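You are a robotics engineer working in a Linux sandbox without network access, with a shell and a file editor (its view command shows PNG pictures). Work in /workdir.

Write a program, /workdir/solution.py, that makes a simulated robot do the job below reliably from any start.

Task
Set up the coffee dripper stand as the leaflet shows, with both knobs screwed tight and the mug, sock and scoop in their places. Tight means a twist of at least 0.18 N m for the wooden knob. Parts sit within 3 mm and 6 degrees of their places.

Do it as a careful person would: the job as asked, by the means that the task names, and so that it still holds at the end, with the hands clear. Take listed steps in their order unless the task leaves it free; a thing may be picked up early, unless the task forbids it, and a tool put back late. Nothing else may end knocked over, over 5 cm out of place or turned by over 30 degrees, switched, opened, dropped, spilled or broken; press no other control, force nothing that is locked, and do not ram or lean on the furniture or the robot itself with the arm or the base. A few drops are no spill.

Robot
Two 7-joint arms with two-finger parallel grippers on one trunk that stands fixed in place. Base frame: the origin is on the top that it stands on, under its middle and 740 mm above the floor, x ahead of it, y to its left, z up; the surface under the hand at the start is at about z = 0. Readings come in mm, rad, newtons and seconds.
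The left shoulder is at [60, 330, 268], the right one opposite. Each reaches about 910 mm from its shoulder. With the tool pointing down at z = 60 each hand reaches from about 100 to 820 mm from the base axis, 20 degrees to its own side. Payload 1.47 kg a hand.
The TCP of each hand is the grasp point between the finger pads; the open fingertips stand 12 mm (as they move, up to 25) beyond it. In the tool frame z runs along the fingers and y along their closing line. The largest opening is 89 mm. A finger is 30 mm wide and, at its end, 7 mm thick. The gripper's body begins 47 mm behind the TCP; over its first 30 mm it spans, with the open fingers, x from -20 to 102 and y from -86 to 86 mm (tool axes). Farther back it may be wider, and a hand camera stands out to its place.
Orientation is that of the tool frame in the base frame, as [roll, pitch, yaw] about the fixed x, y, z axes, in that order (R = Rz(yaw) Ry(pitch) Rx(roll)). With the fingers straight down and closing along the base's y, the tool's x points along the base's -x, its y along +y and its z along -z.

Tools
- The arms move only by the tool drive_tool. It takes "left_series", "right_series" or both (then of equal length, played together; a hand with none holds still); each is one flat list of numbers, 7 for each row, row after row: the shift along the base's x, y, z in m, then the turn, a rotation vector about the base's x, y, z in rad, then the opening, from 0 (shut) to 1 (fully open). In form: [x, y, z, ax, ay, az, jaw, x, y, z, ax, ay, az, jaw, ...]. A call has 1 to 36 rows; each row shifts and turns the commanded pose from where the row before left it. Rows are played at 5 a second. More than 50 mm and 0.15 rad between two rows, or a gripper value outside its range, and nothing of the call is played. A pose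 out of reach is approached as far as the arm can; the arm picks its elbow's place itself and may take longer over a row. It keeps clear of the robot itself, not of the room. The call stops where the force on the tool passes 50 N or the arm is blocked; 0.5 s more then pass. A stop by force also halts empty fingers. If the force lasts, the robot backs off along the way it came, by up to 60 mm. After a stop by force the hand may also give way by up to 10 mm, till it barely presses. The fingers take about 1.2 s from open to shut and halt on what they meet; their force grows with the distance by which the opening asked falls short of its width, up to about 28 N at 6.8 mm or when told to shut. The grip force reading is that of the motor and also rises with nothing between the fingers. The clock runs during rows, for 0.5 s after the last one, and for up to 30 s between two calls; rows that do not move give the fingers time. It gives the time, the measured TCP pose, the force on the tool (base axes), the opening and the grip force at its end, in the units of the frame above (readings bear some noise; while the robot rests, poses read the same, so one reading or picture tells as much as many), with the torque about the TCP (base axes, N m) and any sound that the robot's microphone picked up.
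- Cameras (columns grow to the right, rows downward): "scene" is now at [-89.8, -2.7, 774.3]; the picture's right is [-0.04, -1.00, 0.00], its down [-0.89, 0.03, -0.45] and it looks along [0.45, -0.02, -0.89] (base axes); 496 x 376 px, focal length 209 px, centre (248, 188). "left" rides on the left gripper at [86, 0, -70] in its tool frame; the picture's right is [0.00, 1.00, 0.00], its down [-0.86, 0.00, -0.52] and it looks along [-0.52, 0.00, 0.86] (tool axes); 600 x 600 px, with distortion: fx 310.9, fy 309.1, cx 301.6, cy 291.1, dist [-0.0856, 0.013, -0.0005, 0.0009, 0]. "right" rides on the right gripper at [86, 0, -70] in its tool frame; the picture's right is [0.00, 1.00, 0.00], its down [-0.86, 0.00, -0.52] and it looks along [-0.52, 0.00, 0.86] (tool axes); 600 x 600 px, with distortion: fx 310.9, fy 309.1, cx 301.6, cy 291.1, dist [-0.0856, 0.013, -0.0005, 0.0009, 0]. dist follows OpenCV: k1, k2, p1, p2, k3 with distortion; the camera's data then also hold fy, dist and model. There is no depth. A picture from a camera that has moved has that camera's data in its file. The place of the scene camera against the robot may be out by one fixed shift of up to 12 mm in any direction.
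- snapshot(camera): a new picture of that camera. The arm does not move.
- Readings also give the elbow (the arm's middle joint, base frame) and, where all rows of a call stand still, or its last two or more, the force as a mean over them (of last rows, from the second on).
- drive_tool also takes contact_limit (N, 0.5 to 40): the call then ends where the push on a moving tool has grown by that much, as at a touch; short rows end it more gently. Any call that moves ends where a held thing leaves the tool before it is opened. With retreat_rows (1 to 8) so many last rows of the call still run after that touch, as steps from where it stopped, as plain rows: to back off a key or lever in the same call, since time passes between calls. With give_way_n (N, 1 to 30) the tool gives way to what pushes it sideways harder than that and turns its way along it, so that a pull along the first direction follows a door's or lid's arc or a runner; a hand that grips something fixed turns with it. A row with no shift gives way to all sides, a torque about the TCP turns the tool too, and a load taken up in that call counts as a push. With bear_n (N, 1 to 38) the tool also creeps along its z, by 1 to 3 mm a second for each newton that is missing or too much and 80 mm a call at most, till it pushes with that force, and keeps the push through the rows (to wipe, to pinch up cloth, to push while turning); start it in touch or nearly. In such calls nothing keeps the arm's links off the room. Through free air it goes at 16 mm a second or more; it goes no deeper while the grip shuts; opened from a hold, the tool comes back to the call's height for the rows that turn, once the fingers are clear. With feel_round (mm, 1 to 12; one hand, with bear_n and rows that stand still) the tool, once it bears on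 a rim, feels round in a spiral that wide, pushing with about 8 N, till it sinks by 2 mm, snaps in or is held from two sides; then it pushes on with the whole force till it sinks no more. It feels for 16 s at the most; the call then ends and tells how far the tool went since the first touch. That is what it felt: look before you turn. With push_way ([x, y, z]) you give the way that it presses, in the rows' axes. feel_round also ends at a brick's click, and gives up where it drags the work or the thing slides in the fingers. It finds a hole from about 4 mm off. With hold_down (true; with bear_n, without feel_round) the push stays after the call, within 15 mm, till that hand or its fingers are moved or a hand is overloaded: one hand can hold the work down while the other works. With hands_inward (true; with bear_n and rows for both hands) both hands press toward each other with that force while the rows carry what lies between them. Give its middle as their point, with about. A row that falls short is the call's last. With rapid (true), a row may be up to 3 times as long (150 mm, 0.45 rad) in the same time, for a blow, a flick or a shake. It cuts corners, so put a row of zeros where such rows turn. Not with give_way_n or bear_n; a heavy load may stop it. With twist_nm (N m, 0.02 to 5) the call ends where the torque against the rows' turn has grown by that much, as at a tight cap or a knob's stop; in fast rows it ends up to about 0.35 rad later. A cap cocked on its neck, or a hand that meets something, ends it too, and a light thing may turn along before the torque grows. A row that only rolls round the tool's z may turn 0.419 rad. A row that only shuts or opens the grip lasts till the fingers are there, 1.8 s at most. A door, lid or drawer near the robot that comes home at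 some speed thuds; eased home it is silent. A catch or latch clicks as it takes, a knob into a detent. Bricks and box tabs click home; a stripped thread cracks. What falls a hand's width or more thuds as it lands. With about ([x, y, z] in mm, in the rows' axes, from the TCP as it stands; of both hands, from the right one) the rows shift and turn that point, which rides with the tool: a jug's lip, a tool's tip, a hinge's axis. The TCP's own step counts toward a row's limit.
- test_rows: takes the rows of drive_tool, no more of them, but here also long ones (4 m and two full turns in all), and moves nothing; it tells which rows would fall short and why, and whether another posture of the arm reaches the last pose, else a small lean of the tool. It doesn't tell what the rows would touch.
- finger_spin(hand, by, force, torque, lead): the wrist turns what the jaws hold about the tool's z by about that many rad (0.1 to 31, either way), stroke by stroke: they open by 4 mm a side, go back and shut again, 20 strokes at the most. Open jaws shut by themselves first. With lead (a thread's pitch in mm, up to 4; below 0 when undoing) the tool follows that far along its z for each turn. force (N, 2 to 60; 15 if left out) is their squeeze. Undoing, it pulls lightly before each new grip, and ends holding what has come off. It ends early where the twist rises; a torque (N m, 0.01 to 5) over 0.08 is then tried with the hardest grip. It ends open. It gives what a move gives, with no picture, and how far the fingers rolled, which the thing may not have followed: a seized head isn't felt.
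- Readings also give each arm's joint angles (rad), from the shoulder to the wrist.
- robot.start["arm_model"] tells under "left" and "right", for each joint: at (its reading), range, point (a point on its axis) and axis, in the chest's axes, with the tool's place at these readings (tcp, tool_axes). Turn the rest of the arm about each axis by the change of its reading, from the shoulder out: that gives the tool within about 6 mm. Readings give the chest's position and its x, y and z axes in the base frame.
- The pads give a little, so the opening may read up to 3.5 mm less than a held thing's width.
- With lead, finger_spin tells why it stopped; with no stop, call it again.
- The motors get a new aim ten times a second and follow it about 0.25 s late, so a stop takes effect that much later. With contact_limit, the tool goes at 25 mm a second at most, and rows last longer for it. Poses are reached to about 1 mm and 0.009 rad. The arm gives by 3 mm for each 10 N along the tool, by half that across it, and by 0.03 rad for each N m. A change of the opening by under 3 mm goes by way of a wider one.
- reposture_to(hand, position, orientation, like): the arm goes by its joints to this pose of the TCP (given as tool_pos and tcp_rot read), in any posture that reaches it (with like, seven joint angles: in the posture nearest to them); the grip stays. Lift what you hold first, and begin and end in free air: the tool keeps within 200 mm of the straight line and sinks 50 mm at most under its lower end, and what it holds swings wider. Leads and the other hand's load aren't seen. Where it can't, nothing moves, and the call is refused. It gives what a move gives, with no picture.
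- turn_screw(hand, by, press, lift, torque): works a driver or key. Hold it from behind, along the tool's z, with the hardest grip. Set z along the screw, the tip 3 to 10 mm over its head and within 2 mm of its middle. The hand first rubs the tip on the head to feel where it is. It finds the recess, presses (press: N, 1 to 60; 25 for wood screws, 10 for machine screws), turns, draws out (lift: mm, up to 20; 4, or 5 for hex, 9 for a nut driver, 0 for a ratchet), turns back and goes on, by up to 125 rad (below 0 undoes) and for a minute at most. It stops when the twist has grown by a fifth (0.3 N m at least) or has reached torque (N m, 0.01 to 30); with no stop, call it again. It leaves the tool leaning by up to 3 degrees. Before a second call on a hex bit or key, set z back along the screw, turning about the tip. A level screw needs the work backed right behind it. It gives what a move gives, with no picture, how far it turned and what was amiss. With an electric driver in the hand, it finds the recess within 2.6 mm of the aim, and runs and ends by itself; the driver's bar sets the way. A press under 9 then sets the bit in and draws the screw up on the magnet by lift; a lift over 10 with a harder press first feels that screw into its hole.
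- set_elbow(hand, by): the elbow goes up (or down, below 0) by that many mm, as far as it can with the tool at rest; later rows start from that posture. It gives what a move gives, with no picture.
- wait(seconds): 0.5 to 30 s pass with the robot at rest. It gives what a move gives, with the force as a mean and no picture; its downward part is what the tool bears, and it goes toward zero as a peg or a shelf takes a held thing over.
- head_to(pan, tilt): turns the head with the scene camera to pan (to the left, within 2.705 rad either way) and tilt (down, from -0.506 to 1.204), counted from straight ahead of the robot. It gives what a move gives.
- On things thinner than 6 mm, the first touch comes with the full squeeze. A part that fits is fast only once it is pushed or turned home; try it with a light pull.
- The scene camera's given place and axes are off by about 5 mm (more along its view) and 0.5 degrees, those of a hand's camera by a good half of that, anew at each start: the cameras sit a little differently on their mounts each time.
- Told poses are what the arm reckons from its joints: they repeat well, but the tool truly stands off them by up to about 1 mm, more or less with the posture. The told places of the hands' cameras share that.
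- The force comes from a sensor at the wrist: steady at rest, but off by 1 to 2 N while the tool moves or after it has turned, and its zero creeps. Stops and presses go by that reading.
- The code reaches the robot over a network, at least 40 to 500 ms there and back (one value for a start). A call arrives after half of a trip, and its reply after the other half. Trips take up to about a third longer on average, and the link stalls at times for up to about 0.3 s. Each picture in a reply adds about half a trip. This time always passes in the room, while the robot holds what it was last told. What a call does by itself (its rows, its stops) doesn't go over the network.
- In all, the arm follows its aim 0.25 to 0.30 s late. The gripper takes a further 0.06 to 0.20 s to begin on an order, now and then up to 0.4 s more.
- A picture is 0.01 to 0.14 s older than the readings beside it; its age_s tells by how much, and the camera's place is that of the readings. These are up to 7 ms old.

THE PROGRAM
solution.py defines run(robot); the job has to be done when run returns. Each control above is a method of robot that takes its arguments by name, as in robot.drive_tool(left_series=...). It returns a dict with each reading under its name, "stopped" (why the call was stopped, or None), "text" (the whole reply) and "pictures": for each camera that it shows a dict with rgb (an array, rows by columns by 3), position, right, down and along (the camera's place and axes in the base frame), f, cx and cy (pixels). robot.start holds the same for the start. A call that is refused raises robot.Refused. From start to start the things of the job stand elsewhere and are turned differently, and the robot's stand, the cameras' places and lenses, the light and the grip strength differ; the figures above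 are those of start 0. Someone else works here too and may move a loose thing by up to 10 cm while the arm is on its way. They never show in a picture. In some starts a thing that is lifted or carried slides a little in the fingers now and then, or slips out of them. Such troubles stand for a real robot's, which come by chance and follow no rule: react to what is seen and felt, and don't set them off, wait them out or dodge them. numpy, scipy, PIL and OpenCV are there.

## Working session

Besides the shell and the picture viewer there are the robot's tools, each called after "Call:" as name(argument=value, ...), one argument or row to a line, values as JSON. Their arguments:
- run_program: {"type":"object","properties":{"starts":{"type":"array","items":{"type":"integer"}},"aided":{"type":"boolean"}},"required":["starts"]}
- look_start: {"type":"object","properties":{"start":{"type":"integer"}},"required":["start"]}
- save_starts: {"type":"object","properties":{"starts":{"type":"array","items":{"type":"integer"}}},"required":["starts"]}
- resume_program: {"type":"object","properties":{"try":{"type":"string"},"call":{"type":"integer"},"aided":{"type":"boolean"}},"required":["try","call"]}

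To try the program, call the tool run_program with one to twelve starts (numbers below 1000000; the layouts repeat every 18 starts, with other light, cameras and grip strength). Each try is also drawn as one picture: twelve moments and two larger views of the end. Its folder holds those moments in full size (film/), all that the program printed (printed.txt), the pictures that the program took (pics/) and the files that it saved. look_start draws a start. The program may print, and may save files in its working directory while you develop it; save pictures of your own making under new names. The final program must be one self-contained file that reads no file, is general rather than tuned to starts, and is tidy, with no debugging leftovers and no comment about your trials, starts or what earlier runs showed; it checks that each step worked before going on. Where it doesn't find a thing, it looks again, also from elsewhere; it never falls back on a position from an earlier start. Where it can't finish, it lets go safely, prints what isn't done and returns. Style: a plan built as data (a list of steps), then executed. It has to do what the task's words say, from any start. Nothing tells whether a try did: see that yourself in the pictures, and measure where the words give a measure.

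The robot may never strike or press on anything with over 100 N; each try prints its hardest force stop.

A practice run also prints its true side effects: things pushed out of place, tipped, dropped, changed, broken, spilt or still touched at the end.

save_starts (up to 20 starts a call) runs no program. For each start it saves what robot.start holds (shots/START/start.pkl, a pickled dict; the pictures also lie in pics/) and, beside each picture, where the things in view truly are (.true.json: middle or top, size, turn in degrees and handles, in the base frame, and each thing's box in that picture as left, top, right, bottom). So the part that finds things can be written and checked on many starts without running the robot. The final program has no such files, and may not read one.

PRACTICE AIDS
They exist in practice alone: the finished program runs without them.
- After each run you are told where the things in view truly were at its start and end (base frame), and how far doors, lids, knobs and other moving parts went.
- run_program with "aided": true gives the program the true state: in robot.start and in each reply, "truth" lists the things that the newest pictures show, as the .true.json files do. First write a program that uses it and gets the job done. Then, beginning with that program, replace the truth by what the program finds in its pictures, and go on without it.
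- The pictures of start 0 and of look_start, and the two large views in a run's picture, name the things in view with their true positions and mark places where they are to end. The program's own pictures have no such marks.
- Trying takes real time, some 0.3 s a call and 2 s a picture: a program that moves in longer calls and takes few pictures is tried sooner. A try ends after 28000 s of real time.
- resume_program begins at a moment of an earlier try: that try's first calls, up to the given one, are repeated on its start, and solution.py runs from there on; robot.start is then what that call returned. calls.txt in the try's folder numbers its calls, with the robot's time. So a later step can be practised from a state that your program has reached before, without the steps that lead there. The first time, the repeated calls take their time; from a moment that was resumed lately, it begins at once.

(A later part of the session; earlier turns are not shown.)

```bash
cd /workdir; cat src/30_parts.py src/40_world.py
```

```text
# ----------------------------------------------------------------------------------------------------- the things

@dataclass
class Grasp:
    pose: np.ndarray
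    width: float
    opening: float
    cost: float = 0.0
    for_turning: bool = False


def pinches(point, down, closing, reach, leans, width, opening, slide=12.0, cost=0.0, for_turning=False):
    """Grasps at a point, one pair for each lean; the lowest finger corner passes the point by `reach` along `down`."""
    point, down, closing = (np.array(v, float) for v in (point, down, closing))
    along, found = np.cross(closing, down), []
    for lean in leans:
        cos, sin = np.cos(np.radians(lean)), np.sin(np.radians(lean))
        approach = down * cos + along * sin
        tcp = point - down * (tip_reach(width) * cos + 16 * abs(sin) - reach) - along * slide * sin
        for y in (closing, -closing):
            pose = make_pose(tcp, np.c_[np.cross(y, approach), y, approach])
            found.append(Grasp(pose, width, opening, cost + abs(lean) / 100, for_turning))
    return found


class Shape:
    """A kind of thing in its own frame: what it looks like, how it can lie on a table and where it can be held.

    pieces maps a colour to convex solids, and holes are cut out of them. It is laid out on one of the directions in
    downs or stood at one of the heights, and may fall on those in falls. twins are the poses in which it is the same,
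    lookalikes those that only a close look tells apart.
    """

    def __init__(self, pieces, holes=(), downs=(-Z,), heights=(), falls=(), twins=(), lookalikes=(), spins=False,
                 balls=(), grasps=()):
        self.solids = [solid for solids in pieces.values() for solid in solids]
        self.colours = [colour for colour, solids in pieces.items() for _ in solids]
        self.holes, self.grasps, self.spins = list(holes), list(grasps), spins
        self.twins, self.lookalikes = [np.eye(4), *twins], list(lookalikes)
        self.balls = np.concatenate(balls) if len(balls) else np.zeros((0, 4))
        self.corners = np.concatenate([solid.corners for solid in self.solids])
        self.centre = (self.corners.min(0) + self.corners.max(0)) / 2
        self.radius = norm(self.corners - self.centre, axis=1).max()
        self.rests = [self.resting_on(np.array(down, float)) for down in (*downs, *falls)]
        self.starts = self.rests[:len(downs)] + [shift(z=height) for height in heights]
        self.lies = self.starts + self.rests[len(downs):]
        self.dots, self.normals, self.dot_colours, self.dot_area = self.sprinkle(700)
        edges = [(*edge, colour, isinstance(piece, Hole)) for piece, colour in itertools.zip_longest(
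            self.solids + self.holes, self.colours, fillvalue=self.colours[0]) for edge in piece.edges()]
        self.edge_ends, self.edge_faces, self.edge_away, self.edge_colours, self.edge_is_rim = map(np.array, zip(*edges))

    def resting_on(self, down):
        faces = ConvexHull(self.corners).equations
        face = faces[np.argmax(faces[:, :3] @ down)]
        return make_pose((0, 0, -face[3]), Rotation.align_vectors([-Z], [face[:3]])[0].as_matrix())

    def sprinkle(self, count):
        """Points spread evenly over the outer surface, with their normals, colours and the area that each stands for."""
        triangles, normals, owners = [], [], []
        for index, solid in enumerate(self.solids):
            hull = ConvexHull(solid.corners)
            triangles += list(solid.corners[hull.simplices])
            normals += list(hull.equations[:, :3])
            owners += [index] * len(hull.simplices)
        triangles = np.array(triangles)
        areas = norm(np.cross(triangles[:, 1] - triangles[:, 0], triangles[:, 2] - triangles[:, 0]), axis=1) / 2
        pick, depth, side = evenly_spread(count).T
        chosen = np.searchsorted(np.cumsum(areas), pick * areas.sum())
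        shares = np.c_[1 - depth ** 0.5, depth ** 0.5 * (1 - side), depth ** 0.5 * side]
        dots = np.einsum("nk,nkj->nj", shares, triangles[chosen])
        normals = np.array(normals)[chosen]
        keep = np.ones(count, bool)
        for solid in self.solids:
            keep &= ~solid.contains(dots + 0.5 * normals)
        for hole in self.holes:
            keep &= ~hole.contains(dots - 0.5 * normals)
        colours = np.array(self.colours)[np.array(owners)[chosen]]
        return dots[keep], normals[keep], colours[keep], areas.sum() / count

    def distance(self, points):
        distance = np.min([solid.distance(points) for solid in self.solids], axis=0)
        for hole in self.holes:
            distance = np.maximum(distance, -hole.distance(points))
        return distance

    def first_hit(self, origin, rays):
        """The least t at which origin + t * ray is inside the material."""
        spans = [hole.crossing(origin, rays) for hole in self.holes]
        first = np.full(len(rays), np.inf)
        for solid in self.solids:
            enter, leave = solid.crossing(origin, rays)
            for hole_enter, hole_leave in spans:
                enter = np.where((hole_enter <= enter + 1e-6) & (enter <= hole_leave), hole_leave, enter)
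            first = np.where((enter < leave - 1e-6) & (leave > 0), np.minimum(first, enter), first)
        return first


class Hole(Solid):
    """A convex cut between two rims; each rim is an edge that cameras can see, unless it is marked as faint."""

    def __init__(self, mouth, floor, through=False, faint=False):
        outward = unit(mouth.mean(0) - floor.mean(0))
        super().__init__(np.r_[mouth + 30 * outward, mouth, floor - 30 * through * outward], round_=len(mouth) > 4)
        self.rims = [] if faint else [mouth, floor] if through else [mouth]

    def edges(self):
        always_shown = np.array([[0, 0, 0, 1.0], [0, 0, 0, -1.0]])
        return [(np.array([start, end]), always_shown, rim.mean(0) - (start + end) / 2)
                for rim in self.rims for start, end in zip(rim, np.roll(rim, 1, 0))]


def bevelled(half, z, bevel=1.0):
    return [(x, y, z) for x, y in quartered([(half, half - bevel), (half - bevel, half)])]


def round_grasps(point, azimuths, reach, leans, width, opening, **options):
    """Pinches from above across a thing that is round about its z."""
    return [grasp for azimuth in azimuths
            for grasp in pinches(point, -Z, direction(azimuth), reach, leans, width, opening, **options)]


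POST_X, POST_Y, BASE_HEIGHT, TOP_HEIGHT = 68.0, 5.0, 22.0, 14.0
TENON, SHOULDER_HEIGHT, STUD_TIP = 15.0, 200.0, 222.0
SCOOP_HOLE = (68.0, -44.0)

BASE = Shape(
    {"red wood": [box((-95, 95), (-65, 65), (0, BASE_HEIGHT))]},
    holes=[Hole(square(6.65, BASE_HEIGHT, x, POST_Y), square(6.65, 5, x, POST_Y)) for x in (-POST_X, POST_X)] + [
        Hole(ring(5.4, BASE_HEIGHT, *SCOOP_HOLE, 16), ring(5.4, 6, *SCOOP_HOLE, 16)),
        Hole(ring(30.75, BASE_HEIGHT, 0, POST_Y), ring(30.75, 18, 0, POST_Y), faint=True)],
    lookalikes=[turn(2, 180)],
    balls=[ball_row((-88, y, 11), (88, y, 11), 15, 9) for y in (-58, 58)]
    + [ball_row((x, -46, 11), (x, 46, 11), 8, 9) for x in (-88, 88)],
    grasps=[grasp for y, width in ((48.4, 33.2), (-43.4, 43.2))
            for grasp in pinches((0, y, BASE_HEIGHT), -Z, Y, 3.7, (0,), width, width + 17, for_turning=True)])

MUG = Shape(
    {"blue": [lathe([(25.5, 0), (28.5, 3), (28.5, 66)]), rod((28, 0, 55), (46.2, 0, 55), 2.5),
              rod((48.4, 0, 53), (48.4, 0, 22), 2.5), rod((28, 0, 17), (46.2, 0, 20), 2.5)]},
    holes=[Hole(ring(26, 66), ring(26, 3), faint=True)],
    falls=[(0.5, 0.87, 0), (0.5, -0.87, 0), Z], lookalikes=[turn(2, yaw) for yaw in range(24, 360, 24)],
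    balls=[np.c_[ring(19, z, count=8), np.full(8, 10)] for z in (10, 33, 56)] + [ball_row((45, 0, 22), (45, 0, 52), 3, 8)],
    grasps=round_grasps((0, 0, 48), (60, 75, 90, 105, 120), 10, (0, 20, -20, 45, -45), 57, 82, for_turning=True)
    + [grasp for side in (57, -57) for grasp in pinches(
        (0, 0, 36), direction(side), direction(side + 90), 10, (0, 30, -30, 55, -55), 57, 82, cost=1)])

POST = Shape(
    {"light wood": [Solid(bevelled(10, TENON) + bevelled(10, SHOULDER_HEIGHT)),
                    Solid(bevelled(5.8, 0, 0.5) + bevelled(6.5, 1, 0.5) + bevelled(6.5, TENON, 0.5))],
     "brass": [lathe([(3, SHOULDER_HEIGHT), (3, STUD_TIP)], count=16)]},
    downs=[X], twins=[turn(2, angle) for angle in (90, 180, 270)], lookalikes=[shift(z=215) @ turn(1, 180)],
    balls=[ball_row((0, 0, 25), (0, 0, 190), 12, 11), ball_row((0, 0, 7), (0, 0, 215), 2, 7)],
    grasps=[grasp for side in (0, 90, 180, 270) for off in (0, 22, -22, 42, -42) for grasp in pinches(
        (0, 0, 113 + off), direction(side), direction(side + 90), 8.5, (0, 15, 30, 45, -20), 20, 40, cost=abs(off) / 25)])

TOP = Shape(
    {"red wood": [prism(quartered([(88, 12), (86, 17), (81, 19)]), (0, TOP_HEIGHT)),
                  prism(quartered([(47, 19), (26, 45.5)]), (0, TOP_HEIGHT))]},
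    holes=[Hole(ring(r, TOP_HEIGHT, x, count=n), ring(r, 0, x, count=n), through=True)
           for r, x, n in ((30, 0, 32), (3.65, POST_X, 12), (3.65, -POST_X, 12))],
    twins=[turn(2, 180)],
    balls=[ball_row((-79, y, 7), (79, y, 7), 10, 9) for y in (-11, 11)] + [np.c_[ring(39, 7, count=14), np.full(14, 9)]],
    grasps=[grasp for side in (1, -1) for grasp in pinches((0, side * 35.7, 7), -Z, Y, 5.5, (0, 15, -15), 20.6, 36)])

KNOB = Shape(
    {"red wood": [lathe([(11.5, 0), (13.8, 3), (13.8, 19), (11, 25)], count=24)]},
    holes=[Hole(ring(3.2, 0, count=12), ring(3.2, 9, count=12)), Hole(ring(10.8, 25, count=24), ring(10.8, 24.9, count=24))],
    falls=[X, Z], spins=True, balls=[ball_row((0, 0, 12.5), (0, 0, 12.5), 1, 12.5)],
    grasps=round_grasps((0, 0, 12.5), range(0, 180, 30), 5.5, (0,), 27.5, 46, for_turning=True)
    + round_grasps((0, 0, 12.5), range(0, 180, 30), 9, (18, -18), 27.5, 46, cost=1.5)
    + round_grasps((0, 0, 12.5), range(0, 180, 45), 11, (45, -45), 27.5, 50, slide=25, cost=2)
    + pinches((0, 0, 12.5), Z, Y, 11, (45, -45), 27.5, 50, slide=25))

SOCK = Shape(
    {"cloth": [lathe([(36, 0), (37, 1.5), (37, 3.5), (36, 5)]), lathe([(28, 0), (15, -68), (5, -80)])],
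     "light wood": [rod((0, -50, 9), (0, -95, 9), 7, 16)]},
    holes=[Hole(ring(27, 5), ring(13, -66), faint=True)],
    downs=[(0.89, -0.33, -0.31), (-0.89, -0.33, -0.31)], heights=(92, 81), falls=[Z],
    lookalikes=[turn(2, 139), turn(2, -139)],
    balls=[np.c_[ring(33, 3, count=12), np.full(12, 5)], ball_row((0, -45, 9), (0, -88, 9), 4, 7),
           [(0, 0, -12, 26), (0, 0, -35, 21), (0, 0, -55, 17), (0, 0, -68, 12)]],
    grasps=[grasp for roll in (0, 20, -20, 40, -40, 55, -55, 70, -70, 85, -85, 180) for grasp in pinches(
        (0, -71, 9), apply(turn(1, roll), -Z), apply(turn(1, roll), X), 8, (0, 20, -20, 40, -40), 14, 34,
        cost=abs(roll) / 200, for_turning=True)]
    + [grasp for side in (-45, -20, 5, 175, 200, 225) for grasp in pinches(
        (0, 0, -44), direction(side), direction(side + 90), 12, (0, 18, -18, 36, -36), 44, 66, slide=0, cost=3)])

SCOOP = Shape(
    {"light wood": [lathe([(3, 0), (5, 2.5), (5, 80)], count=16),
                    lathe([(17, -10), (17, -2), (15.5, 5), (12, 10)], shift(z=94) @ turn(0, -90))]},
    downs=[(0, -1, -0.07)], falls=[(0, 1, -0.07)],
    balls=[ball_row((0, 0, 5), (0, 0, 72), 7, 5), [(x, 0, 94 + z, 10) for x in (-6, 6) for z in (-6, 6)]],
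    grasps=[grasp for side in (1, -1) for grasp in pinches((0, 0, 94), side * Y, X, 7, (0, 20, -20, 35, -35, 50, -50), 34, 52,
                                                           slide=16)]
    + [grasp for side in (1, -1) for z in (62, 45) for grasp in pinches(
        (0, 0, z), side * Y, X, 6, (0, 20, -20, 35, -35), 10, 28, cost=1.5)]
    + [grasp for side in range(0, 360, 20) for grasp in pinches(
        (0, 0, 55), direction(side), direction(side + 90), 17, (15, 30, 40), 10, 30, slide=0, cost=0.3, for_turning=True)])

BEAKER = Shape({"clay": [lathe([(31, 0), (34.5, 6), (34.5, 92)])]}, holes=[Hole(ring(30, 92), ring(30, 6), faint=True)],
               spins=True)

BLOCK = Shape({"red wood": [box((-30, 30), (-30, 30), (0, 26))]})

SHEET, SHEET_HALF = shift(y=-96.5) @ turn(0, -30) @ shift(z=153), np.array([210.0, 153.0])
LEAFLET = Shape({"paper": [box((-210, 210), (0, 3), (-153, 153), SHEET)]}, downs=(), heights=(0,))
LEAFLET_PROP = [box((-210, 210), (-60, 97), (0, 40)), box((-210, 210), (0, 97), (0, 160)),
                box((-210, 210), (40, 70), (0, 262))]


@dataclass(eq=False)
class Thing:
    """A thing in the room. While a hand holds it, in_tool is its pose in that hand's tool frame."""
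    name: str
    shape: Shape
    pose: np.ndarray = None
    holder: str = None
    in_tool: np.ndarray = None
    seat: np.ndarray = None

    @property
    def centre(self):
        return apply(self.pose, self.shape.centre)

    @property
    def pivot(self):
        """The point, in its own frame, about which it is apt to turn."""
        return self.shape.centre if self.seat is None else np.zeros(3)


# ------------------------------------------------------------------------------------- what is where, and room to move

TABLE_HALF, PLANK = np.array([600.0, 375.0]), 125.0
WALL_BEHIND_TABLE, CEILING = 90.0, 900.0
FAR = 40.0
TRAVEL_SLACK, APPROACH = 14.0, 55.0
JOINT_LEVER = np.array([750, 750, 550, 550, 300, 300, 150.0])


class World:
    """The program's belief: the table (x along it, y toward the wall), the things, and the state of both arms.

    `booked` lists postures that an arm is about to take, and that the other arm has to leave free, and `barred` those
    in which it was stopped by something unseen. While a thing is missing, the arms keep off where it was `last_seen`.
    """

    def __init__(self):
        self.table, self.floor = None, 0.0
        self.things = [Thing(name, shape) for name, shape in (
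            ("leaflet", LEAFLET), ("base", BASE), ("top", TOP), ("post A", POST), ("post B", POST), ("mug", MUG),
            ("beaker", BEAKER), ("sock", SOCK), ("block", BLOCK), ("scoop", SCOOP), ("knob A", KNOB),
            ("knob B", KNOB))]
        self.joints, self.tool, self.opening = {}, {}, {}
        self.booked, self.barred, self.last_seen = {hand: [] for hand in HANDS}, {hand: [] for hand in HANDS}, {}

    def __getitem__(self, name):
        return next(thing for thing in self.things if thing.name == name)

    def located(self):
        return [thing for thing in self.things if thing.pose is not None]

    def poses(self):
        return {thing: thing.pose for thing in self.located()}

    def load_of(self, hand):
        return next((thing for thing in self.things if thing.holder == hand), None)

    def frame(self):
        """The base and what stands on it to carry the other parts."""
        return [thing for thing in self.located()
                if thing.shape is BASE or thing.seat is not None and thing.shape in (POST, TOP)]

    def put(self, thing, pose):
        """Records a thing's pose; what sits on the base follows the base."""
        thing.pose = pose
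        if thing.holder:
            thing.in_tool = inverse(self.tool[thing.holder]) @ pose
        elif thing.seat is not None:
            thing.seat = inverse(self["base"].pose) @ pose
        elif thing.shape is BASE:
            for part in self.things:
                if part.seat is not None:
                    part.pose = pose @ part.seat

    @contextmanager
    def supposing(self):
        """Lets poses and seats be changed for a while, to think ahead."""
        record = [(thing, thing.pose, thing.seat) for thing in self.things]
        try:
            yield
        finally:
            for thing, pose, seat in record:
                thing.pose, thing.seat = pose, seat

    @contextmanager
    def keeping_above(self, height):
        """Keeps the hands and forearms high for a while, since there may be things that have not been found."""
        self.floor = height
        try:
            yield
        finally:
            self.floor = 0.0

    def forget(self, thing):
        """Records that it is not known where a thing is, nor what sits on it."""
        riders = [part for part in self.things if part.seat is not None] if thing.shape is BASE else []
        for part in (thing, *riders):
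            part.pose = None
        thing.seat = None

    def drop(self, thing):
        """Records that a thing has fallen, for a first guess straight down."""
        rest = thing.shape.rests[0]
        thing.holder, thing.pose = None, shift(*(thing.centre - apply(rest, thing.shape.centre))[:2]) @ rest

    def inside_table(self, points):
        """How far points lie inside the table's outline; negative beyond it."""
        return (TABLE_HALF - np.abs(apply(inverse(self.table), points)[..., :2])).min(-1)

    def arm_balls(self, hand, joints=None):
        """Rows of (x, y, z, radius) that cover an arm and its gripper, as it stands or in another posture."""
        centres, radii, position, rotation = link_balls(hand, self.joints[hand] if joints is None else joints)
        gripper = np.r_[palm_balls(self.opening[hand]), finger_balls(self.opening[hand])]
        return np.r_[np.c_[centres, radii], np.c_[gripper[:, :3] @ rotation.T + position, gripper[:, 3]]]

    def swept(self, hand, path):
        return np.concatenate([self.arm_balls(hand, joints) for joints in path])


def ball_gaps(balls, others):
    """How far each of some balls is from the nearest of the others."""
    return (cdist(balls[:, :3], others[:, :3]) - others[:, 3] - balls[:, 3:]).min(1)


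class Mover:
    """Measures the room around one arm, with its fingers at some opening and perhaps a load in them.

    A clearance is what is left after the safety margins, so anything from zero up is fine. `seating` leaves the load
    itself out, for moves that end in touch; `alone` assumes that the other arm will have made way.
    """

    def __init__(self, world, hand, opening, load=None, in_tool=None, slack=0.0, seating=False, alone=False):
        self.world, self.hand, self.slack = world, hand, slack
        groups = [palm_balls(opening) + (0, 0, 0, 4), finger_balls(opening) + (0, 0, 0, 0.5)]
        if load and not seating:
            groups.append(np.c_[apply(in_tool, load.shape.balls[:, :3]), load.shape.balls[:, 3]])
        self.balls = np.concatenate(groups) + (0, 0, 0, slack)
        poses = {**world.last_seen, **world.poses()}
        self.obstacles = [(inverse(pose), apply(pose, thing.shape.centre), thing.shape.radius, thing.shape, 2.0)
                          for thing, pose in poses.items() if thing is not load and thing.shape is not LEAFLET]
        self.obstacles += [(np.eye(4), solid.frame[:3, 3], solid.radius, solid, 3.0) for solid in TRUNK]
        leaflet = world["leaflet"].pose
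        if leaflet is not None:
            self.obstacles += [(inverse(leaflet), apply(leaflet, solid.frame[:3, 3]), solid.radius, solid, 10.0)
                               for solid in LEAFLET.solids + LEAFLET_PROP]
        self.other_arm = None if alone else world.swept(OTHER[hand], [None, *world.booked[OTHER[hand]]])

    def room(self, points, radii, berth=2.0, floor=True):
        """Least clearance of each set of balls, points (n, balls, 3), to all that is not this arm.

        berth is the margin to the berths round the columns.
        """
        wall = TABLE_HALF[1] + WALL_BEHIND_TABLE - (points - self.world.table[:3, 3]) @ self.world.table[:3, 1]
        left = np.min([CEILING - points[..., 2], wall] + [points[..., 2] - self.world.floor] * floor, axis=0)
        left = np.minimum(left - radii, FAR).ravel()
        flat, needed = points.reshape(-1, 3), np.tile(radii, len(points))
        obstacles = self.obstacles + [(np.eye(4), solid.frame[:3, 3], solid.radius, solid, berth) for solid in BERTHS]
        near = cdist([o[1] for o in obstacles], flat) - needed < np.array([[o[2] + o[4] + FAR] for o in obstacles])
        for (to_local, _, _, body, margin), rows in zip(obstacles, near):
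            if rows.any():
                left[rows] = np.minimum(left[rows], body.distance(apply(to_local, flat[rows])) - needed[rows] - margin)
        if self.other_arm is not None:
            left = np.minimum(left, (cdist(flat, self.other_arm[:, :3]) - self.other_arm[:, 3]).min(1) - needed - 6)
        return left.reshape(len(points), -1).min(1)

    def hand_points(self, positions, rotations):
        return self.balls[:, :3] @ np.swapaxes(rotations, 1, 2) + positions[:, None]

    def hand_room(self, poses):
        poses = np.asarray(poses)
        return self.room(self.hand_points(poses[:, :3, 3], poses[:, :3, :3]), self.balls[:, 3])

    def arm_room(self, joints):
        """Least clearance of the arm in each of some postures; those that the robot does not take as told have none."""
        centres, radii, positions, rotations = link_balls(self.hand, joints)
        points = np.concatenate([centres, self.hand_points(positions, rotations)], 1)
        needed = np.r_[radii + 10 + self.slack / 2, self.balls[:, 3]]
        own = norm(points[:, OUTER_START:, None] - centres[:, None, :UPPER_COUNT + 1], axis=-1)
        own = (own - needed[OUTER_START:, None] - radii[:UPPER_COUNT + 1]).min((1, 2))
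        elbow_up = np.maximum(arm_frames(self.hand, joints)[1]["elbow"][:, 2] - positions[:, 2] - 40,
                              300 * (0.3 - np.abs(swivel(self.hand, joints))))
        unbarred = [np.abs(joints - barred) @ JOINT_LEVER / 10 - 30 for barred in self.world.barred[self.hand]]
        upper, lower, hand = slice(UPPER_COUNT), slice(UPPER_COUNT, LINK_COUNT), slice(LINK_COUNT, None)
        return np.min([own, elbow_up, *unbarred, self.room(points[:, upper], needed[upper], -np.inf, floor=False),
                       self.room(points[:, lower], needed[lower], -14.0), self.room(points[:, hand], needed[hand])], axis=0)

    def ranked_postures(self, pose):
        """The postures that reach a pose with room to spare, the most comfortable first, and their costs."""
        joints = postures(self.hand, pose, 120)
        cost = (0.5 * swivel(self.hand, joints) ** 2 + 4 * np.maximum(0.4 - limit_margin(joints), 0)
                + 3 * np.maximum(0.25 - np.abs(joints[:, 1]), 0) + np.clip(0.6 - 2 * joints[:, 5], 0, 1.2)
                + 0.12 * (joints[:, [2, 4]] ** 2).sum(1)
                + np.abs(joints - self.world.joints[self.hand]) @ JOINT_LEVER / 12000)
        joints, cost = joints[cost < 5], cost[cost < 5]
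        if not len(joints):
            return joints, cost
        room = self.arm_room(joints)
        cost = cost + (FAR - room) / 80
        order = [i for i in np.argsort(cost) if room[i] >= 0]
        return joints[order], cost[order]

    def straight_way(self, joints, pose):
        """The posture in which the arm ends a straight move of the tool, if that is free and smooth."""
        way = follow(self.hand, joints, [pose])
        smooth = way is not None and limit_margin(way).min() > 0.1 and np.abs(np.diff(way, axis=0)).max() < 0.17
        return way[-1] if smooth and self.arm_room(way[1:]).min() >= 0 else None

    def free_way(self, joints, tools):
        """The postures at as many of some tool poses, in a row, as the arm can pass and still draw back from."""
        passed = [joints]
        for tool in tools:
            way = follow(self.hand, passed[-1], [tool])
            if way is None or limit_margin(way[-1]) < min(0.25, limit_margin(passed[-1])):
                break
            passed.append(way[-1])
        count = np.cumprod(self.arm_room(np.array(passed))[1:] >= 0).sum()
        while count and self.straight_way(passed[count], tools[count - 1] @ shift(z=-APPROACH)) is None:
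            count -= 1
        return passed[1:1 + count]

    def route(self, start, goal, winding=True):
        """Postures that lead from start to goal by straight moves of the joints, or None; winding ways take long to find."""
        ends = np.array([start, goal])
        ends_room = self.arm_room(ends)[:, None]

        def advance(a, b):
            """b if the move from a to b is free, or else a posture short of what is in the way."""
            line = np.linspace(a, b, int(np.abs(b - a) @ JOINT_LEVER / 25) + 2)
            for first in range(0, len(line), 24):
                samples = line[first:first + 24]
                allowed = (ends_room - 1 + 0.03 * np.abs(samples - ends[:, None]) @ JOINT_LEVER).min(0)
                blocked = self.arm_room(samples) < np.minimum(allowed, 0)
                if blocked.any():
                    return line[int(0.7 * (first + blocked.argmax()))]
            return b

        def is_free(a, b):
            return advance(a, b) is b

        if is_free(start, goal):
            return [start, goal]
        for height in (70, 150):
            lifts = [follow(self.hand, end, [raised(tool_pose(self.hand, end), height)]) for end in ends]
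            path = [start, *(lift[-1] for lift in lifts if lift is not None), goal]
            if all(map(is_free, path, path[1:])):
                return shortened(path, is_free)
        path = grow_trees(start, goal, advance) if winding else None
        return path and shortened(path, is_free)


def length(path):
    """The effort of a path of postures; a move across the table comes to about 1."""
    return (np.abs(np.diff(path, axis=0)) @ JOINT_LEVER).sum() / 2500


def folded_postures(roll):
    """Postures with the hand drawn in high up and pointing down, all round the shoulder."""
    return np.array([(swing, lift, 0, bend, 0, np.pi - lift - bend, roll) for swing in np.arange(-2.8, 2.9, 0.35)
                     for lift, bend in ((-0.3, 1.9), (-0.2, 1.4), (-0.6, 1.9))])


def grow_trees(start, goal, advance, rounds=250):
    """Joins two postures by growing a random tree from each toward the other."""
    random = np.random.default_rng(1)
    trees, hubs = [[[start]], [[goal]]], folded_postures((start[6] + goal[6]) / 2)

    def grow(tree, target):
        branch = min(tree, key=lambda branch: np.abs(branch[-1] - target) @ JOINT_LEVER)
        node = advance(branch[-1], target)
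        if (node != branch[-1]).any():
            tree.append(branch + [node])
        return branch + [node]

    for count in range(rounds):
        target = start + random.random() * (goal - start)
        if count % 3 == 0:
            target = hubs[np.argmin(np.abs(hubs[:, 0] - target[0]) + random.random(len(hubs)))]
        target = target + random.normal(0, (0.3 + count / 200) * (0.3 if count % 3 == 0 else 1), 7)
        branch = grow(trees[count % 2], np.clip(target, JOINT_LOW + 0.15, JOINT_HIGH - 0.15))
        facing = grow(trees[1 - count % 2], branch[-1])
        if facing[-1] is branch[-1]:
            path = branch + facing[-2::-1]
            return path[::-1] if count % 2 else path
    return None


def shortened(path, is_free):
    """Drops the corners of a path that are not needed and draws the others in."""
    for pull in (1.0, 0.6, 0.3, 1.0):
        index = 1
        while index < len(path) - 1:
            before, corner, after = path[index - 1:index + 2]
            if pull == 1.0 and is_free(before, after):
                path = path[:index] + path[index + 1:]
                continue
            drawn = corner + pull * ((before + after) / 2 - corner)
            if pull < 1.0 and is_free(before, drawn) and is_free(drawn, after):
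                path = path[:index] + [drawn] + path[index + 1:]
            index += 1
    return path
```

```bash
cd /workdir; cat src/64_fit.py src/66_eyes.py
```

```text
# ------------------------------------------------------------------------------------------- measuring by the edges

def spread(sideways, upward, tilt, yaw):
    """How far a pose may be off, in mm and degrees, as six standard deviations in base axes (if held: tool axes)."""
    return np.array([sideways, sideways, upward, *np.radians((tilt, tilt, yaw))])


LYING_FLAT, LYING_LOOSELY = spread(20, 0.05, 0.03, 20), spread(20, 3, 6, 20)
SEATED, STANDING_FAST, FLAT_AND_FAST = spread(2, 2, 2, 6), spread(1.5, 0.4, 0.4, 2), spread(1.5, 0.03, 0.02, 2)
PLAY_IN_SEAT = {MUG: spread(2, 0.1, 0.05, 6), SCOOP: spread(0.15, 2, 2, 6)}
HARDLY_TURNED = np.array([1, 1, 1, 0.02, 0.02, 0.02])
HELD = np.array([3, 1.2, 3, *np.radians((1.2, 3, 1.5))])
MOUNT_SPREAD, VIEW_SPREAD = spread(2, 2, 0.25, 0.25), spread(0.6, 0.6, 0.12, 0.12)
WIDE_SEARCH, NARROW_SEARCH = (14, 10, 7, 4, 3, 2.5), (5, 3.5, 2.5, 2.5)


@dataclass
class Support:
    """The share of a thing's visible outline that lies on an edge, and the number of points that were tried."""
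    share: float
    count: int

    @property
    def merit(self):
        return self.count * (self.share - 0.45)

    @property
    def confirms(self):
        return self.share >= 0.5 and self.count >= 15

    @property
    def denies(self):
        return self.share < 0.35 and self.count >= 30


def sight_blocked(world, view, thing, points):
    """Which points near a thing's outline are hidden by something else, or lie against something of its colour."""
    rays = points - view.eye
    distance, blocked = norm(rays, axis=1), np.zeros(len(points), bool)
    for other in world.located():
        pose = view.pose_of(other)
        near = norm(np.cross(apply(pose, other.shape.centre) - view.eye, rays), axis=1) < other.shape.radius * distance
        if other is not thing and near.any():
            hit = other.shape.first_hit(apply(inverse(pose), view.eye), rays[near] @ pose[:3, :3])
            alike = other.shape.colours[0] == thing.shape.colours[0]
            blocked[near] |= hit < (np.inf if alike else 1 - 4 / distance[near])
    column, row = np.clip(view.project(points).round().astype(int), 0, view.size - 1).T
    behind = np.flatnonzero(view.hidden[row, column] & ~blocked)
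    for pose, solid in view.robot if len(behind) else ():
        enter, leave = solid.crossing(apply(inverse(pose), view.eye), rays[behind] @ pose[:3, :3])
        blocked[behind] |= (enter < leave) & (leave > 0) & (enter < 1.01)
    return blocked


def outline(world, view, thing):
    """Points on the edges of a thing that a view shows, in the thing's frame, with their outward steps and colours."""
    shape, pose = thing.shape, view.pose_of(thing)
    eye = apply(inverse(pose), view.eye)
    shown = np.flatnonzero((shape.edge_faces @ np.r_[eye, 1]).prod(1) < 0)
    starts, ends = np.swapaxes(shape.edge_ends[shown], 0, 1)
    middles = (starts + ends) / 2 - eye
    counts = norm(np.cross(ends - starts, middles), axis=1) / (middles ** 2).sum(1) * view.focal[0] / 2.5
    marks = np.arange(0.5, counts.sum(), max(1.0, counts.sum() / 500))
    which = np.searchsorted(np.cumsum(counts), marks)
    edge, along = shown[which], (ends - starts)[which]
    points = starts[which] + along * ((np.cumsum(counts)[which] - marks) / counts[which])[:, None]
    outward = unit(np.cross(along, points - eye))
    outward *= (np.sign((outward * shape.edge_away[edge]).sum(1)) * norm(points - eye, axis=1) / view.focal[0])[:, None]
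    hit = shape.first_hit(eye, points + outward - eye)
    keep = np.where(shape.edge_is_rim[edge], hit > 1 - 1.5 / norm(points - eye, axis=1), np.isinf(hit))
    keep &= view.frames(view.project(apply(pose, points)), 6)
    for hole in shape.holes:
        keep &= shape.edge_is_rim[edge] | ~hole.contains(points)
    for side in (2.5, -2.5):
        keep[keep] = ~sight_blocked(world, view, thing, apply(pose, (points + side * outward)[keep]))
    return points[keep], outward[keep], shape.edge_colours[edge][keep]


def edge_offsets(view, pixels, normals, colours, reach):
    """How far outward along each normal the picture shows the edge of that colour, and how clearly (0 to 1)."""
    offsets = np.arange(-reach - 4, reach + 4.1, 0.5)
    lines = pixels[:, None] + offsets[:, None] * normals[:, None]
    sideways = normals[:, None, ::-1] * (1, -1)
    rgb = sum(view.sample(view.rgb, lines + k * sideways) for k in (-1, 0, 1)) / 3
    like = np.zeros(lines.shape[:2])
    for colour in set(colours):
        like[colours == colour] = view.sample(view.like(colour), lines[colours == colour])
    slope = ndimage.gaussian_filter1d(rgb, 1.5, axis=1, order=1)
    slope = norm(slope - 0.6 * slope.mean(2, keepdims=True), axis=2)
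    contrast = slope / (ndimage.uniform_filter1d(rgb.mean(2), 7, axis=1) + 20)
    like = ndimage.uniform_filter1d(like, 4, axis=1)
    middle, before, after = slope[:, 8:-8], slope[:, 7:-9], slope[:, 9:-7]
    clarity = (contrast / (contrast + 0.025))[:, 8:-8] * (0.25 + 0.75 * like[:, 4:-12]) * (1 - 0.4 * like[:, 13:-3])
    clarity *= (middle >= before) & (middle > after)
    best = np.arange(len(pixels)), (clarity * (1 - 0.35 * (offsets[8:-8] / reach) ** 2)).argmax(1)
    bend = np.minimum(before[best] + after[best] - 2 * middle[best], -1e-6)
    return offsets[8:-8][best[1]] + 0.25 * np.clip((before[best] - after[best]) / bend, -1, 1), clarity[best]


def edge_equations(world, view, thing, reach):
    """Misses in pixels, their clarity, and how they change with a twist of the thing and with one of the camera."""
    local, outward, colours = outline(world, view, thing)
    if len(local) < 5:
        return None
    pose = view.pose_of(thing)
    points = apply(pose, local)
    pixels = view.project(points)
    jacobian = np.stack([view.project(points + 0.1 * axis) - pixels for axis in (X, Y, Z)], 2) * 10
    outward = outward @ pose[:3, :3].T
    along = np.einsum("nij,nj->ni", jacobian, np.cross(outward, points - view.eye))
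    normals = unit(along[:, ::-1] * (1, -1))
    normals *= np.sign(np.einsum("ni,nij,nj->n", normals, jacobian, outward))[:, None]
    misses, clarity = edge_offsets(view, pixels, normals, colours, reach)
    gain = np.einsum("ni,nij->nj", normals, jacobian)
    by_thing = np.c_[gain @ pose[:3, :3], np.cross(local - thing.pivot, gain @ pose[:3, :3])]
    by_camera = -np.c_[gain @ view.pose[:3, :3], np.cross(points - view.eye, gain) @ view.pose[:3, :3]]
    return misses, clarity, by_thing, by_camera


def fit(world, views, spreads, reaches=WIDE_SEARCH, calibrate=False):
    """Moves things, and a little the cameras, until their outlines lie on the edges in the views.

    spreads maps each thing, the base first, to how far its pose may be off. Gives each thing's support.
    """
    cameras = sorted({view.camera for view in views}) if calibrate else []
    slots = {key: np.arange(6) + 6 * index for index, key in enumerate([*spreads, *views, *cameras])}
    state, prior = np.zeros(6 * len(slots)), np.zeros((6 * len(slots),) * 2)
    first_poses = {thing: thing.pose @ shift(*thing.pivot) for thing in spreads}
    for thing, deviations in spreads.items():
        whiten = np.kron(np.eye(2), (thing.in_tool if thing.holder else thing.pose)[:3, :3]) / deviations[:, None]
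        prior[np.ix_(slots[thing], slots[thing])] = whiten.T @ whiten + np.diag([0, 0, 0, 0, 0, 1e8 * thing.shape.spins])
    for view in views:
        state[slots[view]], prior[slots[view], slots[view]] = view.own, VIEW_SPREAD ** -2
        if calibrate:
            state[slots[view.camera]], prior[slots[view.camera], slots[view.camera]] = view.mount, MOUNT_SPREAD ** -2
    for reach in reaches:
        rows, misses, clarity, owners = [np.zeros((0, len(state)))], [], [], []
        for view, thing in itertools.product(views, spreads):
            found = edge_equations(world, view, thing, reach)
            if found:
                rows.append(np.zeros((len(found[0]), len(state))))
                rows[-1][:, slots[thing]], rows[-1][:, slots[view]] = found[2:]
                if calibrate:
                    rows[-1][:, slots[view.camera]] = found[3]
                misses, clarity, owners = misses + list(found[0]), clarity + list(found[1]), owners + [thing] * len(found[0])
        rows, misses, clarity, step = np.concatenate(rows), np.array(misses), np.array(clarity), np.zeros(len(state))
        for scale in np.geomspace(reach / 2, max(reach / 6, 0.5), 4):
            weights = np.clip(3 * clarity - 0.3, 0, 1) / (1 + ((misses - rows @ step) / scale) ** 2) ** 1.5 / max(scale, 0.8) ** 2
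            step = np.linalg.solve(rows.T * weights @ rows + prior, rows.T @ (weights * misses) - prior @ state)
        state = state + step
        for thing, pose in first_poses.items():
            world.put(thing, pose @ from_twist(state[slots[thing]]) @ shift(*-thing.pivot))
        for view in views:
            view.own = state[slots[view]]
            if calibrate:
                view.mount[:] = state[slots[view.camera]]
            view.update()
    on_edge = (np.abs(misses - rows @ step) < 1.2) & (clarity > 0.15)
    return {thing: Support(on_edge[own].sum() / max(own.sum(), 1), own.sum())
            for thing in spreads for own in [np.array([owner is thing for owner in owners], bool)]}


def best_fit(world, views, thing, spreads, poses, searches=(WIDE_SEARCH,)):
    """Fits a thing from each of some poses, with its landmarks; keeps the best outcome if the edges bear it out."""
    def state():
        return [(part, part.pose) for part in spreads], [(view, view.own) for view in views]

    def restore(parts, twists):
        for part, pose in parts:
            world.put(part, pose)
        for view, view.own in twists:
            view.update()

    first, outcomes = state(), []
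    for pose, reaches in itertools.product(poses, searches):
        world.put(thing, pose)
        outcomes.append((fit(world, views, spreads, reaches)[thing], state()))
        restore(*first)
    support, best = max(outcomes, key=lambda outcome: (outcome[0].confirms, outcome[0].merit + 3 * (outcome is outcomes[0])))
    if support.confirms:
        restore(*best)
    return support


# ---------------------------------------------------------------------------------------------------------- looking

HEAD_PANS, HEAD_TILT = (-1.1, -2.2, 1.1, 2.2, 0.0), 1.2
TALLEST_THING, TALLEST_LOOSE_THING = 275.0, 115.0
ALONG_THE_WALL = [(x, 150, 130) for x in (300, 0, -300)]
SURVEY_TARGETS = [(x, y, 0) for y in (-150, 170) for x in (-360, 0, 360)]
FROM_HIGH_ABOVE = [(elevation, distance) for distance in (450, 380, 520) for elevation in (80, 65, 50)]
FROM_ABOVE = [(elevation, distance) for distance in (240, 300, 380) for elevation in (75, 60, 45)]
FROM_THE_SIDE = [(elevation, distance) for distance in (220, 280, 350) for elevation in (25, 38, 12, 52)]
FROM_AFAR = [(elevation, distance) for distance in (380, 450, 320) for elevation in (30, 42, 20)]
SLIDES = [shift(x, 0, z) @ turn(1, angle) for x in (0, 14, -14) for z in (0, 12) for angle in (0, 12, -12)][1:]


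def viewing_pose(target, azimuth, elevation, distance, roll):
    """The tool pose from which the hand's camera sees a target a little above the fingers."""
    facing = shift(*target) @ turn(2, azimuth) @ turn(1, 90 - elevation) @ shift(z=distance) @ turn(0, 180)
    return facing @ turn(2, roll) @ turn(0, -15) @ inverse(CAMERA_IN_TOOL)


def hidden_share(world, hand, eye, points, sought):
    """The share of some points that the robot or other things hide from an eye, or that lie against their own colour."""
    rays, balls = points - eye, world.arm_balls(OTHER[hand])
    along = np.clip((balls[:, :3] - eye) @ rays.T / (rays ** 2).sum(1), 0, 1)
    hidden = (norm(eye + along[..., None] * rays - balls[:, None, :3], axis=2) < balls[:, 3:] + 2).any(0)
    for solid in TRUNK + COLUMNS:
        enter, leave = solid.crossing(eye, rays)
        hidden |= (enter < leave) & (leave > 0) & (enter < 1)
    for thing in world.located():
        near = norm(np.cross(thing.centre - eye, unit(rays)), axis=1).min() < thing.shape.radius
        if near and thing not in sought:
            alike = all(thing.shape.colours[0] == other.shape.colours[0] for other in sought) and len(sought)
            hit = thing.shape.first_hit(apply(inverse(thing.pose), eye), rays @ thing.pose[:3, :3])
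            hidden |= hit < (np.inf if alike else 0.99)
    return hidden.mean()


def viewpoints(world, hand, points, stances, sought=(), earlier=()):
    """A few (cost, hand, posture) from which a hand sees some points.

    stances lists (elevation, distance) in order of preference. The line of sight should differ from the earlier ones.
    """
    target, mover = points.mean(0), Mover(world, hand, world.opening[hand], slack=TRAVEL_SLACK + 4)
    poses, costs = [], []
    for (rank, (elevation, distance)), azimuth in itertools.product(enumerate(stances), range(0, 360, 20)):
        sight = direction(azimuth, elevation)
        rolled = np.array([viewing_pose(target, azimuth, elevation, distance, roll) for roll in range(0, 360, 45)])
        reach = norm(rolled[:, :3, 3] - 240 * rolled[:, :3, 2] - SHOULDER[hand], axis=1)
        rolled = rolled[(reach > 270) & (reach < 680)]
        rolled = rolled[mover.hand_room(rolled) >= 0] if len(rolled) else rolled
        if len(rolled):
            shared = [sight * unit(view.eye - target) for view in earlier]
            sameness = max([abs(x + y) + abs(z) for x, y, z in shared], default=0)
            cost = 0.12 * rank + 8 * max(sameness - 0.55, 0)
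            cost += 6 * hidden_share(world, hand, target + distance * sight, points, sought)
            poses += list(rolled)
            costs += [cost] * len(rolled)
    effort = [np.dot(gap(world.tool[hand], pose), (1 / 900, 1 / 200)) + 0.5 * max(pose[2, 2] + 0.3, 0)
              + 0.4 * max(unit(SHOULDER[hand] - pose[:3, 3]) @ pose[:3, 2], 0) for pose in poses]
    found = []
    for index in np.argsort(np.add(costs, effort))[:150]:
        joints, strain = mover.ranked_postures(poses[index])
        if len(joints):
            found.append((costs[index] + 0.6 * strain[0], hand, joints[0]))
        if len(found) >= 12:
            break
    return found


def landmarks_of(thing):
    return apply(thing.pose, thing.shape.dots[:24])


def looseness(thing):
    return LYING_LOOSELY if thing.shape in (SOCK, SCOOP) or 3 < tilt_of(thing.pose) < 87 else LYING_FLAT


class Eyes:
    """Takes pictures and keeps the world's record of the things up to date."""

    def __init__(self, body):
        self.body, self.world = body, body.world
        self.mounts = {camera: np.zeros(6) for camera in ("scene", *HANDS)}

    def picture(self, camera):
        reply = self.body.call("snapshot", camera=camera)
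        return View(camera, reply["pictures"][camera], self.world, self.mounts[camera])

    def look(self, points, stances, sought=(), earlier=(), hands=HANDS):
        """Takes a picture of some points with whichever free hand gets the better view."""
        return self.picture(self.body.travel([option for hand in hands if not self.world.load_of(hand)
                                              for option in viewpoints(self.world, hand, points, stances, sought, earlier)]))

    def look_round(self, points, stances, sought, count, earlier=()):
        """Adds to some earlier pictures as many of `count` more, from different sides, as the arms can take."""
        views = list(earlier)
        with suppress(Blocked):
            for _ in range(count):
                views.append(self.look(points, stances, sought, views))
        return views

    def find_room(self):
        """Finds the table and the leaflet; gives the pictures that the hands took for that."""
        views = []
        for pan in HEAD_PANS:
            self.body.call("head_to", pan=pan, tilt=HEAD_TILT)
            views.append(self.picture("scene"))
        self.world.table = find_table(views)
        for hand, tool in dict(self.world.tool).items():
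            self.body.glide(hand, raised(tool, max(TALLEST_THING + 50 - tool[2, 3], 0)))
            views.append(self.picture(hand))
        with self.world.keeping_above(TALLEST_THING):
            self.find_leaflet(views)
        return views[len(HEAD_PANS):]

    def find_leaflet(self, views):
        """Looks along the wall until the leaflet has been seen well."""
        world, leaflet, guess = self.world, self.world["leaflet"], None
        for target in apply(world.table, ALONG_THE_WALL * 2):
            with suppress(Blocked):
                views.append(self.look(target + ring(150, 0, count=8), FROM_HIGH_ABOVE, earlier=views[-1:]))
            evidence = SheetEvidence(world, views, leaflet)
            score, guess = next(iter(evidence.best_poses(LEAFLET.starts)), (0, None))
            if score > 15000 and evidence.judge(guess)[0] > 0.35:
                break
        leaflet.pose = guess if score > 0 else None

    def search(self, thing, views, rests, first=0):
        """Looks for a thing in the views from `first` on, and checks it in all of them; tells whether it was found."""
        evidence = Evidence(self.world, views, thing)
        found = evidence.best_poses(rests, first)
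        poses = [pose for score, pose in found if score > 0.6 * found[0][0] and evidence.judge(pose)[0] > 0.25]
        if poses:
            self.world.put(thing, poses[0])
            if not self.measure_loose(thing, views, poses).confirms:
                self.world.forget(thing)
        return thing.pose is not None

    def measure_loose(self, thing, views, poses):
        """Fits a thing that lies by itself, from each of some poses and from their lookalikes."""
        poses = [pose @ change for pose in poses for change in [np.eye(4), *thing.shape.lookalikes]]
        return best_fit(self.world, views, thing, {thing: looseness(thing)}, poses)

    def frame_spreads(self):
        return {part: FLAT_AND_FAST if part.shape is BASE else STANDING_FAST for part in self.world.frame()}

    def measure_on_stand(self, thing, views, guesses=()):
        """Fits a thing that is held over the stand or sits on it, with the stand's frame; it may be at some guesses."""
        own = {thing: HELD if thing.holder else PLAY_IN_SEAT.get(thing.shape, SEATED)}
        if guesses:
            best_fit(self.world, views, thing, own, [thing.pose, *guesses])
        return best_fit(self.world, views, thing, {**self.frame_spreads(), **own}, [thing.pose], (NARROW_SEARCH, WIDE_SEARCH))

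    def survey(self, views, things, fallen=False):
        """Looks over the table, front first, until some things are found or every part of it was seen twice."""
        world, targets, searched = self.world, apply(self.world.table, SURVEY_TARGETS), 0
        with world.keeping_above(TALLEST_LOOSE_THING * (len(things) > 1)):
            for count, target in enumerate([*targets, *targets]):
                with suppress(Blocked):
                    views.append(self.look(target + ring(150, 0, count=8), FROM_HIGH_ABOVE,
                                           earlier=views[-len(targets):][:1] if count >= len(targets) else ()))
                if count >= 2:
                    if all([self.search(thing, views, thing.shape.lies if fallen else thing.shape.starts, searched)
                            for thing in things if thing.pose is None]):
                        return
                    searched = len(views)

    def calibrate(self):
        """Learns how the hands' cameras sit on their mounts, from views of the base; tells whether that worked."""
        base, views = self.world["base"], []
        if base.pose is None:
            self.find_anywhere(base)
        for hand, stances in itertools.product(HANDS, (FROM_ABOVE, FROM_ABOVE[::-1], FROM_ABOVE)):
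            with suppress(Blocked):
                views.append(self.look(landmarks_of(base), stances, [base], views[-2:], [hand]))
        if not self.measure_loose(base, views, [base.pose]).confirms:
            self.find_again(base, views[-1:])
            raise Trouble("the base was not where it had been seen")
        seen = [thing for thing in self.world.located()
                if norm(thing.centre - base.centre) < 300 and thing.shape is not LEAFLET]
        return fit(self.world, views, {thing: looseness(thing) for thing in seen}, calibrate=True)[base].confirms

    def find_again(self, thing, views=()):
        """Looks for a thing that is not where it was: in the views at hand, round its last place, then everywhere."""
        around, views = np.r_[thing.centre[:2], 0] + ring(130, 0, count=8), list(views)
        self.world.last_seen.update(self.world.poses())
        self.world.forget(thing)
        if views and self.search(thing, views, thing.shape.lies):
            return
        for _ in range(2):
            with suppress(Blocked):
                views.append(self.look(around, FROM_HIGH_ABOVE, earlier=views))
                if self.search(thing, views, thing.shape.lies, len(views) - 1):
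                    return
        self.find_anywhere(thing)

    def find_anywhere(self, thing):
        self.survey([], [thing], fallen=True)
        if thing.pose is None:
            raise Lost(f"the {thing.name} is nowhere to be seen")

    def gone_near(self, thing, views):
        """The loose things near a thing that the views show to be no longer where they were."""
        return [other for other in self.world.located() if other is not thing and other.seat is None and not other.holder
                and other.shape is not LEAFLET and norm(other.centre - thing.centre) < 220 and self.is_gone(other, views)]

    def is_still_at(self, thing, pose, hand, tolerance):
        """Measures a thing's place anew with a hand's camera; says no if it has moved by more than so many mm."""
        views = [self.picture(hand)]
        if thing.seat is not None:
            self.measure_frame(views)
        elif best_fit(self.world, views, thing, {thing: looseness(thing) * HARDLY_TURNED}, [pose]).denies:
            return False
        return gap(thing.pose, pose)[0] < tolerance

    def confirm(self, thing, views):
        """Measures a loose thing in fresh views; finds it and its neighbours again, and says no, if they were moved."""
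        gone = self.gone_near(thing, views)
        there = self.measure_loose(thing, views, [thing.pose]).confirms
        if not there:
            self.find_again(thing, views)
        for other in gone:
            with suppress(Lost):
                self.find_again(other, views)
        return there and not gone

    def is_gone(self, thing, views):
        share, seen = Evidence(self.world, views, thing).judge(thing.pose)
        return seen > 0.6 and share < -0.1

    def inspect(self, thing):
        """Takes a close look at a loose thing, wherever it is by now."""
        if thing.pose is None:
            self.find_anywhere(thing)
        views = []
        for _ in range(3):
            views = [self.look(landmarks_of(thing), FROM_ABOVE, [thing], views)]
            if self.confirm(thing, views):
                return True
        raise Trouble(f"the {thing.name} cannot be made out")

    def measure_frame(self, views):
        """Fits the base and what stands on it; if it is not there any more, it is found again."""
        base = self.world["base"]
        support = best_fit(self.world, views, base, self.frame_spreads(), [base.pose])
        if support.denies and support.count > 120:
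            self.find_again(base, views)
            raise Trouble("the base has moved")

    def sees_load(self, thing):
        """Measures a held thing against the stand from where the cameras are; says no if either is not there."""
        views = [self.picture(hand) for hand in HANDS]
        return not self.measure_on_stand(thing, views).denies and not self.is_gone(self.world["base"], views)

    def measure_load(self, thing, point):
        """Measures a held thing against the stand near the point where they are to meet; tells whether that worked."""
        world, hand = self.world, thing.holder
        nearest = sorted(apply(thing.pose, thing.shape.dots[:60]), key=lambda dot: norm(dot - point))
        points = np.r_[point + ring(14, 2, count=6), nearest[:12:2]]
        views = self.look_round(points, FROM_THE_SIDE, [thing], 2, [self.picture(hand)])
        self.measure_frame(views)
        support = self.measure_on_stand(thing, views)
        if support.share < 0.6:
            support = self.measure_on_stand(thing, views, [world.tool[hand] @ slide @ thing.in_tool for slide in SLIDES])
        return not support.denies
```

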